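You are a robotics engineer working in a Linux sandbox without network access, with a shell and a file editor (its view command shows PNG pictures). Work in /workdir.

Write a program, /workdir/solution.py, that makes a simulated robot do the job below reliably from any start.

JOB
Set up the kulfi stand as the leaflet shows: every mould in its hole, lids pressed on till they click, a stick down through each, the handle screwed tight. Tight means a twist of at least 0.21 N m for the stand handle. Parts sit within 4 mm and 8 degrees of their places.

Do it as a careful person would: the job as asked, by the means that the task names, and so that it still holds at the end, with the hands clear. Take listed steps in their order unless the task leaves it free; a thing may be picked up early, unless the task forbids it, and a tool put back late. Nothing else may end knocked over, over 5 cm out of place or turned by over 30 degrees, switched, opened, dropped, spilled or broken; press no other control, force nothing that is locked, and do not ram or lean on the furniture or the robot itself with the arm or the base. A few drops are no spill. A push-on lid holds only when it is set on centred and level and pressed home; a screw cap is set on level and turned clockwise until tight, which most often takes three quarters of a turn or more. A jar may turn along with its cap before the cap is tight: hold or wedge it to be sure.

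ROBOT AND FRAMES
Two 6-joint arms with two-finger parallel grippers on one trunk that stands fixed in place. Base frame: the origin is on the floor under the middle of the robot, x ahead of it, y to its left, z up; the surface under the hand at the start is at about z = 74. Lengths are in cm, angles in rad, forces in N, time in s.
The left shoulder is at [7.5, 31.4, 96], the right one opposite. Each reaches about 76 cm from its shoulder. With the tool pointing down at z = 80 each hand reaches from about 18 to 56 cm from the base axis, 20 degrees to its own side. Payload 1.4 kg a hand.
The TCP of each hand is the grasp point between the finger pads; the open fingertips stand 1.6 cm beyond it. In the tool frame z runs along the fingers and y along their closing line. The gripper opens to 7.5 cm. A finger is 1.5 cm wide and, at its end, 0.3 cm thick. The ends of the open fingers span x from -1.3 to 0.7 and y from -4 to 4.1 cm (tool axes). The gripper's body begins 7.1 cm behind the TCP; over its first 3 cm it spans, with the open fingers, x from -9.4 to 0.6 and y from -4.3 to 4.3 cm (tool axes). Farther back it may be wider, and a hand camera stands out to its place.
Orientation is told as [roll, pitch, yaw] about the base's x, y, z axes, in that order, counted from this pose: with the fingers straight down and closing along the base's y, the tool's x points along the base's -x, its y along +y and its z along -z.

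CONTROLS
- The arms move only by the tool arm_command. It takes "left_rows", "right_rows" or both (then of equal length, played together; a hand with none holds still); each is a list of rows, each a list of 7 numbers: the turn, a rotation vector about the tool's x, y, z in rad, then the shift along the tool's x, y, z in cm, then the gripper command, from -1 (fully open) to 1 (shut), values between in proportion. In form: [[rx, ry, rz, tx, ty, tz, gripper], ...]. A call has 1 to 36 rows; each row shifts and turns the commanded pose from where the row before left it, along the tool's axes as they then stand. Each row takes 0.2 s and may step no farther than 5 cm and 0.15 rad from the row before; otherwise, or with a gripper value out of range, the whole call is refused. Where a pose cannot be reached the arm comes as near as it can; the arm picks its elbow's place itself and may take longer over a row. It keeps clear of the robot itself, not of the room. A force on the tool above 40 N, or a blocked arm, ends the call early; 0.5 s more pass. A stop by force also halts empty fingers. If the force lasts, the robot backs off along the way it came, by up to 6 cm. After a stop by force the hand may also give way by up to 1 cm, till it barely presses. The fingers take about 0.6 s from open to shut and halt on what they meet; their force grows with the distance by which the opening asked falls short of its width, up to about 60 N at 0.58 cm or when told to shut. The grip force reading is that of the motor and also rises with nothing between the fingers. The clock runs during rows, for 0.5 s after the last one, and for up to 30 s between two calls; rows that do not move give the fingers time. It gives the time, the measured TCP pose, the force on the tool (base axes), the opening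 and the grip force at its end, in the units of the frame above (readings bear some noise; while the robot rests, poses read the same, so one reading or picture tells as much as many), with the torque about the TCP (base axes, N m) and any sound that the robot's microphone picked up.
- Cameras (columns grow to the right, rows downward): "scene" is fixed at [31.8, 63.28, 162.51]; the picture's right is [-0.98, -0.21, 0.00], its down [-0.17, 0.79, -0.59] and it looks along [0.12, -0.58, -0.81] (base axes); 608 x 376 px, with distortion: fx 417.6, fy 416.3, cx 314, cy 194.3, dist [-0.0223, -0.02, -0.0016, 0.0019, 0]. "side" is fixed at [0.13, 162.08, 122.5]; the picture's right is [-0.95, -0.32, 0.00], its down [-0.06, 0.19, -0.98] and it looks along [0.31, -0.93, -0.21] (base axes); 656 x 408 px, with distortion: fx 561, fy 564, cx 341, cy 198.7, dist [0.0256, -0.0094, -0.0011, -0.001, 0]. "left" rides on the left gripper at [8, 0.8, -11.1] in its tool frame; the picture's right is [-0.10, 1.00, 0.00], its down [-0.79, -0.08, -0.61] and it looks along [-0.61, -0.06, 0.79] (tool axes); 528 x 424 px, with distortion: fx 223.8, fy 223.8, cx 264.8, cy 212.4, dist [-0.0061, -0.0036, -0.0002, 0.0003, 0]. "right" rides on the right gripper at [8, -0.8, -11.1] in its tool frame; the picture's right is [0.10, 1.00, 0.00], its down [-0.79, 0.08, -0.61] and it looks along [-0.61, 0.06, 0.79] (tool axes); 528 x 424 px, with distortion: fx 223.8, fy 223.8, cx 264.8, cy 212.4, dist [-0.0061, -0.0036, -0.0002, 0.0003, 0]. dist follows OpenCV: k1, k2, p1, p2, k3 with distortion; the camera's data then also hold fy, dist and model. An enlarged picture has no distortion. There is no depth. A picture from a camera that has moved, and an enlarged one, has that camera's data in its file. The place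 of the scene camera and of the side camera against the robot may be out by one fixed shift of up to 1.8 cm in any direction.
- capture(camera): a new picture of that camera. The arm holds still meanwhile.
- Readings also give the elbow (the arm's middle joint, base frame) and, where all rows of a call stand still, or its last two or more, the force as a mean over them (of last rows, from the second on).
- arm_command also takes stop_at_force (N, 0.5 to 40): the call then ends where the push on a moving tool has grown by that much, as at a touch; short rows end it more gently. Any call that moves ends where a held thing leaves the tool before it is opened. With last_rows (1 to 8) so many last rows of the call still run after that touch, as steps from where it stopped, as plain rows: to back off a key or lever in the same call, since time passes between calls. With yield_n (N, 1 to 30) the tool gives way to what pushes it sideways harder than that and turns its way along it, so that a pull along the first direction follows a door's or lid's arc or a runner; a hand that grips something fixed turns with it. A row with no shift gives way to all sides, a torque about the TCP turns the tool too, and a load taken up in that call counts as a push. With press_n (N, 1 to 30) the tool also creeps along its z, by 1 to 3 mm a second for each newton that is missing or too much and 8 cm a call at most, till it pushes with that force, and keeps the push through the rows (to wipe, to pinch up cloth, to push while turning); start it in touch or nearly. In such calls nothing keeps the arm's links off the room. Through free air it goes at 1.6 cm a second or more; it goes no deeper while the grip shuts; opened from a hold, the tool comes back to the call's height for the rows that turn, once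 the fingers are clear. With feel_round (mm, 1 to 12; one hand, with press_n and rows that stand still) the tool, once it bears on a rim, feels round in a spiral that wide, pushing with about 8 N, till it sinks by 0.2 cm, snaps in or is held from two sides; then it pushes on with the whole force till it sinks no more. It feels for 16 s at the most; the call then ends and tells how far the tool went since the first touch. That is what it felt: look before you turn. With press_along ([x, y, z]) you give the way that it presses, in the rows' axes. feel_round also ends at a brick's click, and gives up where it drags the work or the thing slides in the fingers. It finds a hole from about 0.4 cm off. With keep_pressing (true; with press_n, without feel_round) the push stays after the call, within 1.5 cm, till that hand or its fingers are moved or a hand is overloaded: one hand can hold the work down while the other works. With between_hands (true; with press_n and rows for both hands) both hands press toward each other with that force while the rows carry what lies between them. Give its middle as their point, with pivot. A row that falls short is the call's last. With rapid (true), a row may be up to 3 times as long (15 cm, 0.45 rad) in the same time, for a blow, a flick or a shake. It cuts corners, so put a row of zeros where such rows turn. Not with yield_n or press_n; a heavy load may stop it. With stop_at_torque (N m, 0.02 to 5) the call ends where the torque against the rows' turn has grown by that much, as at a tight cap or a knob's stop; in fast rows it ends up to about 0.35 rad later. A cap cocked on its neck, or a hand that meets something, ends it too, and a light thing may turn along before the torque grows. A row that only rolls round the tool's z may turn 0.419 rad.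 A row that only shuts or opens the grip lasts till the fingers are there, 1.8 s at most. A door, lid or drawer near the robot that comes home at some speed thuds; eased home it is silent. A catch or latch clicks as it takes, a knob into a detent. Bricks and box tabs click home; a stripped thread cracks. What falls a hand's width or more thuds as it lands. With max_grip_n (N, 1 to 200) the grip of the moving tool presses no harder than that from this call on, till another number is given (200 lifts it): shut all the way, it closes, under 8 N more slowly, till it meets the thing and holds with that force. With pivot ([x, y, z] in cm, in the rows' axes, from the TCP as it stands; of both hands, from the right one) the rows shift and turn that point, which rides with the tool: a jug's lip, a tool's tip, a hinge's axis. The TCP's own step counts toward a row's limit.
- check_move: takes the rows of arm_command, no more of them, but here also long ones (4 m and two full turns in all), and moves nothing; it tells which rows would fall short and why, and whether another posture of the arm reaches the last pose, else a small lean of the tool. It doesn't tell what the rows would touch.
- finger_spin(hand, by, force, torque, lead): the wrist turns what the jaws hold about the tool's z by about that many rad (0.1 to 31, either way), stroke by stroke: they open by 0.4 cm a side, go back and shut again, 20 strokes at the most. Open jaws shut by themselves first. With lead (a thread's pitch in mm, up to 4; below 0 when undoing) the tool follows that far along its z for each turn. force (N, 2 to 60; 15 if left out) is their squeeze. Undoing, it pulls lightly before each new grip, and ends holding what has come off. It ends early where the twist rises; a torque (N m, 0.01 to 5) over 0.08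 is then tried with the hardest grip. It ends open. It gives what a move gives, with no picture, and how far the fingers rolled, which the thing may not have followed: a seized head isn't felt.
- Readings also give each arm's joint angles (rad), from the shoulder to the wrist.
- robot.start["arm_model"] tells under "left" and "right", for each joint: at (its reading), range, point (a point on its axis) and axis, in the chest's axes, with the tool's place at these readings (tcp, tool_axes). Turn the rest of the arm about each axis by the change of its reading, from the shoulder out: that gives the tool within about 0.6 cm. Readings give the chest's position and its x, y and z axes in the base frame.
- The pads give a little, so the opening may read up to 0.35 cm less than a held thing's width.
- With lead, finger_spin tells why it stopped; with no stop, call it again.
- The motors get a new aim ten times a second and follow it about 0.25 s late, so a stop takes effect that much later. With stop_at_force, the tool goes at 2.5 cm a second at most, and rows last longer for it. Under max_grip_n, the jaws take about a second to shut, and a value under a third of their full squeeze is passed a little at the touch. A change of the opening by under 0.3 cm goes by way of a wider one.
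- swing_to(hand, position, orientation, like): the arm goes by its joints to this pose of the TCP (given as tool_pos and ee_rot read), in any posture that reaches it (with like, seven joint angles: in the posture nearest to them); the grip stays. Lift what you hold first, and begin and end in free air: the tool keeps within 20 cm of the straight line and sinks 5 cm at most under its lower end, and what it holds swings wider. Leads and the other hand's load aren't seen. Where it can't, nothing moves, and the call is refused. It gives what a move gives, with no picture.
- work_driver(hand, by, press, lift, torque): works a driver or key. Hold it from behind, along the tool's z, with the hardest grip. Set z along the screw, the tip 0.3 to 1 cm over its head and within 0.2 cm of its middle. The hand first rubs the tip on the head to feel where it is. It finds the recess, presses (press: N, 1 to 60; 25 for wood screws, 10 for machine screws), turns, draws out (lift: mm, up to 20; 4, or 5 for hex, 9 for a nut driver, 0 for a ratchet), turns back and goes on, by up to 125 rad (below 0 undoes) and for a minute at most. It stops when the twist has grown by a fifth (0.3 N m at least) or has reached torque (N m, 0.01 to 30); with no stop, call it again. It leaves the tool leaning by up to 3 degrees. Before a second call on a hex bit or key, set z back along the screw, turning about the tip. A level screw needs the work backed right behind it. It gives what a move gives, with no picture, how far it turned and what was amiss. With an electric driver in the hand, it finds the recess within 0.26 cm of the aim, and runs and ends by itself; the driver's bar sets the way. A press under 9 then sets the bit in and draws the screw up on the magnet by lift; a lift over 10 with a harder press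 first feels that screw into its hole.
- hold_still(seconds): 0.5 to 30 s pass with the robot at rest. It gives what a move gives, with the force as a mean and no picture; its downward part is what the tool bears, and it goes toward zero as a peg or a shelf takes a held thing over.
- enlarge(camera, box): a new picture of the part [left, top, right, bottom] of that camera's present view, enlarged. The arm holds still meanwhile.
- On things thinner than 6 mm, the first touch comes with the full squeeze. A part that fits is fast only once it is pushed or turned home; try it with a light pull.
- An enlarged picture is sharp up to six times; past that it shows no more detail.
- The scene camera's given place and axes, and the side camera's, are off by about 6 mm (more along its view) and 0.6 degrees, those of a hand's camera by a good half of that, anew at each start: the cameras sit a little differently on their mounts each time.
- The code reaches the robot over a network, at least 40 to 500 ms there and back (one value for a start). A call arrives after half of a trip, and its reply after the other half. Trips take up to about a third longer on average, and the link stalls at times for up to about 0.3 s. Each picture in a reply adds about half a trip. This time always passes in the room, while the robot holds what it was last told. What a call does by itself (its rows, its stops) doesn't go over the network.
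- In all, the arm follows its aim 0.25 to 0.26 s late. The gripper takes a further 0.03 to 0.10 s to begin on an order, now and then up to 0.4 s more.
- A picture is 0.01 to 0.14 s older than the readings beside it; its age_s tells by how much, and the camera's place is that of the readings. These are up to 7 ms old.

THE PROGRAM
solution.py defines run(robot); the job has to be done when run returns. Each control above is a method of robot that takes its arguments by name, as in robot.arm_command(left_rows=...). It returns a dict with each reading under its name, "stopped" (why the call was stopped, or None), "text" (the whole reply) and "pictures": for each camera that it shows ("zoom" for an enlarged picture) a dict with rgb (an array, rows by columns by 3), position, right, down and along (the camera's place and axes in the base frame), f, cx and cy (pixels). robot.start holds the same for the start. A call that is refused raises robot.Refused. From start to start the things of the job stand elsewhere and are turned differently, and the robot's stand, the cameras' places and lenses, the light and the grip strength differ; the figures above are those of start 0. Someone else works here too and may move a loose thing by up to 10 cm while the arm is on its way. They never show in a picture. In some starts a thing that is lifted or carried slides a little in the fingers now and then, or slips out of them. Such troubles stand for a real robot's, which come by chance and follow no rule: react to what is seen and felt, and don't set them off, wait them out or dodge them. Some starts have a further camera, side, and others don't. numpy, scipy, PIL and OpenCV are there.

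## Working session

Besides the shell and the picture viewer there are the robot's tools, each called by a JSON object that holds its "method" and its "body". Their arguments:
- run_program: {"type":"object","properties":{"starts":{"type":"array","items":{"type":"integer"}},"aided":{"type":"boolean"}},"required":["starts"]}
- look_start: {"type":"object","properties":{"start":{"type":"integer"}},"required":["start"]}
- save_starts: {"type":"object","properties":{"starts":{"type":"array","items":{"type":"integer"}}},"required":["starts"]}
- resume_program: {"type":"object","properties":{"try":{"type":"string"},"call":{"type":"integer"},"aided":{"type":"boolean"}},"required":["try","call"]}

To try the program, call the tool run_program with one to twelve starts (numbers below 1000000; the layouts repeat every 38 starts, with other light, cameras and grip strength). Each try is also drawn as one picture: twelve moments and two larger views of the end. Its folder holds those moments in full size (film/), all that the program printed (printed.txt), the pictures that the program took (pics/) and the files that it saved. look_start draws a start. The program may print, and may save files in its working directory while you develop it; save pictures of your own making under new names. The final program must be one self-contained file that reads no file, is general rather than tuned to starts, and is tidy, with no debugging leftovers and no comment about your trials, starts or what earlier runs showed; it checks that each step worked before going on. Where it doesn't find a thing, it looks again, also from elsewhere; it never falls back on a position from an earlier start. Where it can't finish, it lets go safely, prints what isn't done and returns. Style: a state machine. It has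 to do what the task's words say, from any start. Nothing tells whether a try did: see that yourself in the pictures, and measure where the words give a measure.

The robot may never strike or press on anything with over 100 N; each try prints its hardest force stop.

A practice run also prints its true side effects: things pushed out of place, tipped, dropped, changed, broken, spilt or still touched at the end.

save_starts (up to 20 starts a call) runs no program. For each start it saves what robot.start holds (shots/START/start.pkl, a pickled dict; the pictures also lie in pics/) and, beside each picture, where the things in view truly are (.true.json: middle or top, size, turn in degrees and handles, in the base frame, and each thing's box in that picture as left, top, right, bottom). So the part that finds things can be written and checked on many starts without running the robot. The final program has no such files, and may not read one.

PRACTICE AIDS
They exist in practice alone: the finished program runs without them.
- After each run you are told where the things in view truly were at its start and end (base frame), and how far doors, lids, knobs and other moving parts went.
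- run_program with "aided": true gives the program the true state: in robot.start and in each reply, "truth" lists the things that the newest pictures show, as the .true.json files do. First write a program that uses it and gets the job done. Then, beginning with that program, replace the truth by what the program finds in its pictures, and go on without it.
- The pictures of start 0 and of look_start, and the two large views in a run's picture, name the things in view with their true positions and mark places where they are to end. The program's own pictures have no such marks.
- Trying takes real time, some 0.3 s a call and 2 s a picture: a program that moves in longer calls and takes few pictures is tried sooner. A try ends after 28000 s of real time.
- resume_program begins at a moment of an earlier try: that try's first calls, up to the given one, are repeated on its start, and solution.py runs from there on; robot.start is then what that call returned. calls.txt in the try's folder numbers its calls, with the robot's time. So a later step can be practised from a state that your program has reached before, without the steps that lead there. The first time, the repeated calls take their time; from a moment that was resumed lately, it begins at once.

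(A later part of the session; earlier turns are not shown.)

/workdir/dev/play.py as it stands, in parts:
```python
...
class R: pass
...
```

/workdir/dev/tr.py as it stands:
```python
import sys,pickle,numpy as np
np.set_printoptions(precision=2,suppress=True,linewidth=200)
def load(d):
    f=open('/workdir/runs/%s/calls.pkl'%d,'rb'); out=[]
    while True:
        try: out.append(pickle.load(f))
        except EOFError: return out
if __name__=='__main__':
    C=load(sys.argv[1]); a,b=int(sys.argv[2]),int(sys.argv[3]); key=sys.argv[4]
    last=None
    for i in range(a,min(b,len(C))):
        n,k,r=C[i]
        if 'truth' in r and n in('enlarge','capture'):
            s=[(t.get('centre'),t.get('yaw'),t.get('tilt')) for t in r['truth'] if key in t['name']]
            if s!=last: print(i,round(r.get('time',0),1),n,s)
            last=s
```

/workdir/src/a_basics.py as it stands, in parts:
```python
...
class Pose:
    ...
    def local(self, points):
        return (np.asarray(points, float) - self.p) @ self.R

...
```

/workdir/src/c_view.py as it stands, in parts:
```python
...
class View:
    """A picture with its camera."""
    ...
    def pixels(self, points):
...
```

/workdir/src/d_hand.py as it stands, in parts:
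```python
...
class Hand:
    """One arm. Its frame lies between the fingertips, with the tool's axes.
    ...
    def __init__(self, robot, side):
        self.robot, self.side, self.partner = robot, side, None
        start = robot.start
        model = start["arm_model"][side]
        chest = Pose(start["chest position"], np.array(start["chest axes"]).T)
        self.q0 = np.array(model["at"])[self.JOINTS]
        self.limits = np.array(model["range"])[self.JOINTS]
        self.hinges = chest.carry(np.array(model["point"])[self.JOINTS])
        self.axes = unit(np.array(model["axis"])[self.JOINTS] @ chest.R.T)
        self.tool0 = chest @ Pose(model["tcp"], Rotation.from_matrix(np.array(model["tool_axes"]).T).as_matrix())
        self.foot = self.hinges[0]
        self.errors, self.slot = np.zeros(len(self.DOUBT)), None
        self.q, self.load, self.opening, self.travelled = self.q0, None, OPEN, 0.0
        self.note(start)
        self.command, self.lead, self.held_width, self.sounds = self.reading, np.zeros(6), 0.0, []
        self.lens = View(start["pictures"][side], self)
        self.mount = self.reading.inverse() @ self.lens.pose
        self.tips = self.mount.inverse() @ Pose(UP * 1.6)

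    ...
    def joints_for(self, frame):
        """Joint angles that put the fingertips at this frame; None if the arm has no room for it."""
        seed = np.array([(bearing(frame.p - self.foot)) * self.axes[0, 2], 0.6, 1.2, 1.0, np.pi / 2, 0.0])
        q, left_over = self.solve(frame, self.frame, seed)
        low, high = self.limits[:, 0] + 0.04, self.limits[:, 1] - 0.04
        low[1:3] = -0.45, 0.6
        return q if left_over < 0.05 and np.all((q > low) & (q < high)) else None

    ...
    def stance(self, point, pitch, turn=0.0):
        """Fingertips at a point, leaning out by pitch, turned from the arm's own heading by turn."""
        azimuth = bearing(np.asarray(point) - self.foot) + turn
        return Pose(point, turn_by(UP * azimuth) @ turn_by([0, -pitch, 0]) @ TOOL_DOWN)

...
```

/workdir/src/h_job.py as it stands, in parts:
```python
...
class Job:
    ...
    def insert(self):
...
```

```bash
cd /workdir && echo ==== 29; grep -vE 'STATE' runs/025_start29/log.txt | grep -B24 -A16 "TROUBLE release" | cut -c1-190; for s in 23 26; do echo ==== $s; grep -vE 'STATE' runs/025_start$s/log.txt | grep -B6 -A10 "TROUBLE release" | cut -c1-190; done
```

```text
==== 29
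 332  449.2       guess (0.15, 0.0, 0.0, 0.0) 0.627 [53.74 22.08 75.2 ]
 332  449.2       guess (0.7, 0.0, 0.08, 0.0) 0.625 [53.72 22.09 75.2 ]
 332  449.2    look ['left'] stick 0.63 group 0.00 nar:0.94 sti:0.16 sti:0.69 sti:0.63
 333  451.5      settle [-0.05 -0.01  0.08] [0. 0. 0. 0. 0. 0.]
 334  454.1    grip stick 0.45 20.1
 335  455.5    stance [20.  0.] 1.82
 338  458.4       guess (0.15, 0.15, 0.03, 0.0) 0.965 [43.96  2.16 87.99]
 338  458.4    look ['left', 'right'] stick 0.97 group 0.75 lid:0.77 lid:0.82 lid:0.87 lid:0.83 lid:0.85 lid:0.82 pla:0.73 wid:0.96 sta:0.56 nar:0.94 mou:0.19 mou:0.22 mou:-0.05 mou:0.28 sti
 338  458.4    aim stick [ 0.09 -0.14  3.83] tilt 0.8 in hand [ 0.05 -0.02 10.04]
 338  458.4      lower [ 0.09 -0.14  3.83] [0. 0. 0. 0. 0. 0.]
 339  460.6      lower [-0.14  0.04  1.48] [ 0.78 -1.69 -3.24  5.74  2.64 -3.72]
 340  461.4      lower [-0.06  0.04  1.11] [-1.03  0.19 -9.67  8.32  0.16 -5.64]
 342  461.4       guess (0.03, 0.03, 0.006, 0.0) 0.923 [43.79  2.33 85.24]
 342  461.4    look ['left', 'right'] stick 0.92 group 0.74 lid:0.77 lid:0.79 lid:0.85 lid:0.87 lid:0.83 lid:0.81 pla:0.68 wid:0.97 sta:0.34 nar:0.94 mou:0.23 mou:0.23 mou:0.01 mou:0.25 sti:
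 342  461.4    aim stick [-0.08  0.03  1.08] tilt 0.2 in hand [ 0.07 -0.02 10.04]
 342  461.4      lower [-0.08  0.03  1.08] [-2.22 -1.47 -6.14  4.47 -2.53 -8.2 ]
 343  463.0      lower [-0.02  0.03  0.64] [-2.32 -2.91 -3.51  3.08 -2.99 -8.17]
 344  463.9      lower [-0.05  0.03  0.26] [ -2.01   1.54 -17.13  13.26  -2.63  -7.89]
 345  465.7    in stick 1.2 [ 0.06  0.04 -1.15] [ 1.7 -1.8  0. ]
 346  468.3    in stick 10.0 [ 0.43 -0.2  -9.44] [ 0.3 -0.2  1. ]
 350  471.2       guess (0.1, 0.1, 0.02, 0.0) 0.283 [44.25  2.12 74.56]
 350  471.2       guess (0.5, 0.5, 0.1, 0.0) 0.379 [44.17  2.3  74.03]
 350  471.2    look ['left', 'right'] stick 0.38 group 0.66 lid:0.71 lid:0.73 lid:0.82 lid:0.74 lid:0.69 pla:0.56 wid:0.95 sta:0.38 nar:0.75 mou:0.53 mou:0.19 mou:0.50 mou:0.02 sti:-0.03 sti
 350  471.2 seated stick [ 0.32 -0.01 -0.53] miss 0.19 tilt 1.2
 350  471.2 TROUBLE release the stick does not sit in its place
 355  475.7       guess (0.2, 0.35, 0.06, np.float64(-0.0)) 0.376 [44.08  2.23 74.55]
 355  475.7       guess (0.2, 0.35, 0.06, np.float64(-0.8)) 0.22 [43.97  2.31 75.32]
 355  475.7       guess (0.2, 0.35, 0.06, np.float64(-1.6)) 0.189 [43.95  2.32 76.16]
 355  475.7       guess (0.2, 0.35, 0.06, np.float64(-2.4000000000000004)) 0.173 [43.95  2.31 76.97]
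 355  475.7       guess (0.2, 0.35, 0.06, np.float64(-3.2)) 0.15 [43.93  2.33 77.77]
 355  475.7       guess (0.2, 0.35, 0.06, np.float64(-4.0)) 0.154 [43.89  2.34 78.56]
 355  475.7       guess (0.2, 0.35, 0.06, np.float64(-4.800000000000001)) 0.15 [43.87  2.35 79.36]
 355  475.7       guess (0.2, 0.35, 0.06, np.float64(-5.6000000000000005)) 0.155 [43.84  2.33 80.27]
 355  475.7       guess (0.2, 0.35, 0.06, np.float64(-6.4)) 0.156 [43.8   2.29 81.04]
 355  475.7       guess (0.2, 0.35, 0.06, np.float64(-7.2)) 0.152 [43.78  2.31 81.85]
 355  475.7       guess (0.2, 0.35, 0.06, np.float64(-8.0)) 0.16 [43.79  2.32 82.57]
 355  475.7       guess (0.2, 0.35, 0.06, np.float64(-8.8)) 0.163 [43.77  2.34 83.36]
 355  475.7       guess (0.2, 0.35, 0.06, np.float64(-9.600000000000001)) 0.167 [43.76  2.36 84.15]
 355  475.7 inspect stick [ 0.24 -0.08 -0.01] 0.3760370236697518 2.1104700007199027
 357  483.5    try stick 0.53 [56.74 25.94 75.2 ] -> [56.74 25.91 75.2 ] 0.02 10
 357  483.5    try stick 0.49 [60.64 31.04 74.  ] -> [60.64 31.04 74.  ] 0.0 0
==== 23
  52   73.0      lower [0.04 0.12 0.6 ] [ -1.   -13.41   4.86 -10.56  -3.23   0.  ]
  53   73.8      lower [-0.06 -0.17 -0.02] [ -1.29 -14.55  11.62 -14.71  -1.89   0.82]
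  54   75.4    in plate 1.2 [-0.04 -0.08 -0.83] [ 0.3 -0.2 -1.2]
  55   77.4    in plate 3.3 [-0.04 -0.07 -2.86] [ 1.4  1.4 -0.1]
  59   80.0       guess (0.1, 0.1, 0.02, 0.0) 0.815 [39.37  6.16 79.28]
  59   80.0    look ['right', 'left'] plate 0.81 group 0.38 lid:0.72 lid:0.83 lid:0.78 lid:0.86 pla:0.81 wid:0.94 sta:0.38 han:0.44 nar:0.87 mou:0.81
  59   80.0 TROUBLE release the stand is not where it was
  64   85.9    regain 0.45 [36.68  6.28 73.98] [0. 0. 0.] 0.49405278064777913
  64   85.9    regain 0.45 [39.08  5.98 73.98] [0. 0. 0.] 0.705319017896293
  70   91.9       guess (0.2, 0.35, 0.06, np.float64(-0.0)) 0.837 [39.36  6.15 79.28]
  70   91.9 inspect plate [ 0.23 -0.08  0.  ] 0.8369035978508848 0.11794682631338906
  70   91.9 choose mould [36.67 31.98 75.21] left [14. 20. 26. 32.]
  71   95.0    stance [14.  0.] 1.79
  73   97.8       guess (0.15, 0.0, 0.0, 0.0) 0.738 [36.67 32.02 75.19]
  73   97.8       guess (0.7, 0.0, 0.08, 0.0) 0.75 [36.58 32.05 75.19]
  73   97.8    look ['left'] mould 0.74 group 0.00 nar:0.89 mou:0.55 mou:0.74 mou:0.68 mou:0.68 mou:0.73 mou:0.57
  74  100.0      settle [-0.14 -0.11 -0.13] [0. 0. 0. 0. 0. 0.]
==== 26
  49   90.4      lower [-0.06 -0.04  0.49] [ -4.01   1.3  -18.12  -1.57  -0.55  -2.36]
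  50   91.7      lower [-0.01 -0.03  0.07] [ -4.09   3.83 -27.54   6.02  -0.55  -3.48]
  51   93.9    in plate 1.2 [ 0.08 -0.09 -1.04] [ 0.4  0.2 -1.2]
  52   96.2    in plate 3.3 [ 0.03 -0.05 -2.88] [-0.1  0.5  0.5]
  56   99.7       guess (0.1, 0.1, 0.02, 0.0) 0.838 [39.66  6.81 79.27]
  56   99.7    look ['right', 'left'] plate 0.84 group 0.41 lid:0.62 lid:0.81 lid:0.87 lid:0.85 lid:0.83 pla:0.84 wid:0.90 sta:0.41 han:0.52 nar:0.81 mou:0.58 mou:0.26 mou:0.76
  56   99.7 TROUBLE release the stand is not where it was
  61  108.6    regain 0.51 [39.28  6.59 73.97] [0. 0. 0.] 0.774342902232033
  67  116.7       guess (0.2, 0.35, 0.06, np.float64(-0.0)) 0.886 [39.61  6.8  79.27]
  67  116.7 inspect plate [ 0.16  0.06 -0.  ] 0.886499475942599 0.1330231658106975
  67  116.7 choose mould [37.23 31.46 75.2 ] left [14. 20. 26. 32.]
  68  121.4    stance [14.  0.] 1.87
  70  124.6       guess (0.15, 0.0, 0.0, 0.0) 0.735 [37.29 31.46 75.18]
  70  124.6       guess (0.7, 0.0, 0.08, 0.0) 0.737 [37.19 31.48 75.19]
  70  124.6    look ['left'] mould 0.73 group 0.00 nar:0.86 mou:0.73 mou:0.49 mou:0.67 mou:0.69 mou:0.72 mou:0.76
  71  127.9      settle [-0.09 -0.05 -0.34] [0. 0. 0. 0. 0. 0.]
  72  129.1      settle [0.06 0.03 0.08] [  1.87   2.17   7.82 -10.92   1.53   0.03]
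```

```bash
cd /workdir && export OMP_NUM_THREADS=1; cat > /tmp/a.py <<'EOF'
import sys; sys.path.insert(0,'dev')
from play import *
import json,time
np.set_printoptions(precision=2,suppress=True,linewidth=200)
C=load('025_start24'); r=R(); r.start=C[0][2]; h=Hand(r,'left')
print(h.limits); print('hinges in tool',h.tool0.local(h.hinges)); print('axes',h.axes@h.tool0.R)
t=time.time()
for i in range(20): h.joints_for(h.stance(np.array([40,20,80.]),0.3))
print((time.time()-t)/20)
t=time.time()
for i in range(20): h.joints_for(h.stance(np.array([70,20,80.]),0.0))
print((time.time()-t)/20)
names={}
for f in sorted(glob.glob('shots/*/pics/*scene*.true.json')):
    T=json.load(open(f)); T=T if isinstance(T,list) else T.get('things',T)
    for t in T: names.setdefault(t['name'],[]).append(t)
for n,v in names.items():
    c=np.array([t.get('centre',t.get('top',[0,0,0])) for t in v]); print(n,len(v),c.min(0),c.max(0),{k:x for k,x in v[0].items() if k in('size','yaw')})
EOF
python /tmp/a.py
```

```text
[[-2.58  3.02]
 [-1.54  2.06]
 [ 0.03  3.05]
 [-1.54  1.54]
 [ 0.03  3.11]
 [-2.06  2.06]]
hinges in tool [[ 16.33 -19.78   7.13]
 [ 14.92 -18.4    3.03]
 [ 14.   -17.24 -23.33]
 [ -4.35   0.04 -24.02]
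 [ -7.27   2.72 -16.62]
 [ -4.4   -0.   -13.09]]
axes [[-0.01 -0.    1.  ]
 [ 0.69  0.73  0.01]
 [ 0.69  0.73  0.01]
 [ 0.69  0.73  0.01]
 [-0.73  0.69 -0.  ]
 [ 0.   -0.   -1.  ]]
0.004202020168304443
0.030128216743469237
kulfi stand 38 [46.1  2.7 78.1] [53.4  8.6 78.1] {'size': [17.2, 17.2, 8.2], 'yaw': -90.0}
holder plate 38 [ 50.1 -29.3  76. ] [ 56.5 -24.9  76. ] {'size': [17.2, 17.2, 1.6], 'yaw': -78.0}
kulfi mould 228 [32.9 22.8 79.6] [47.2 41.2 79.6] {'size': [4.4, 4.4, 8.8], 'yaw': -89.0}
bamboo stick 228 [50.7 21.6 81.7] [56.8 43.  81.7] {'size': [0.6, 0.5, 13.0], 'yaw': -89.0}
mould lid 76 [ 32.4 -19.5  76.2] [39.1 -7.3 76.2] {'size': [5.0, 5.0, 2.0], 'yaw': -92.0}
```

View /workdir/runs/025_start29/ov/0350.jpg

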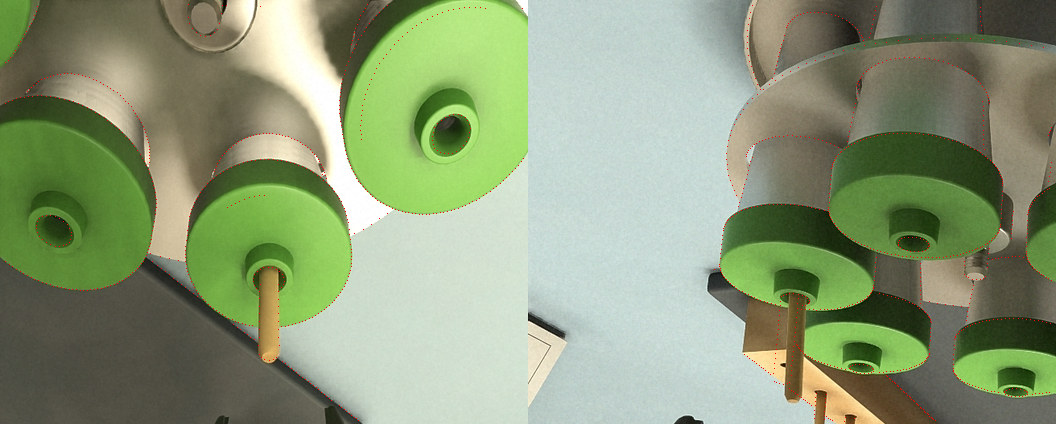

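```bash
cd /workdir && export OMP_NUM_THREADS=1; cat > /tmp/a.py <<'EOF'
import sys; sys.path.insert(0,'dev')
from play import *
ims=[]
for s in (24,29,32,19):
    C=load('025_start%d'%s); p=C[0][2]['pictures']['scene']; v=View(p,None)
    im=cv2.resize(v.rgb,None,fx=2,fy=2,interpolation=cv2.INTER_CUBIC)
    for x in (25,30,60,65,70,75):
        pts=np.array([[x,y,74.] for y in range(-45,56,2)]); uv=(v.pixels(pts)*2).astype(int)
        for u in uv: cv2.circle(im,tuple(map(int,u)),1,(255,0,0),-1)
        cv2.putText(im,str(x),tuple(map(int,uv[-1])),0,.5,(255,0,0))
    ims.append(im[100:,250:1050])
cv2.imwrite('/tmp/o.png',np.vstack([np.hstack(ims[:2]),np.hstack(ims[2:])])[...,::-1])
EOF
python /tmp/a.py
```

```text
(no output)
```

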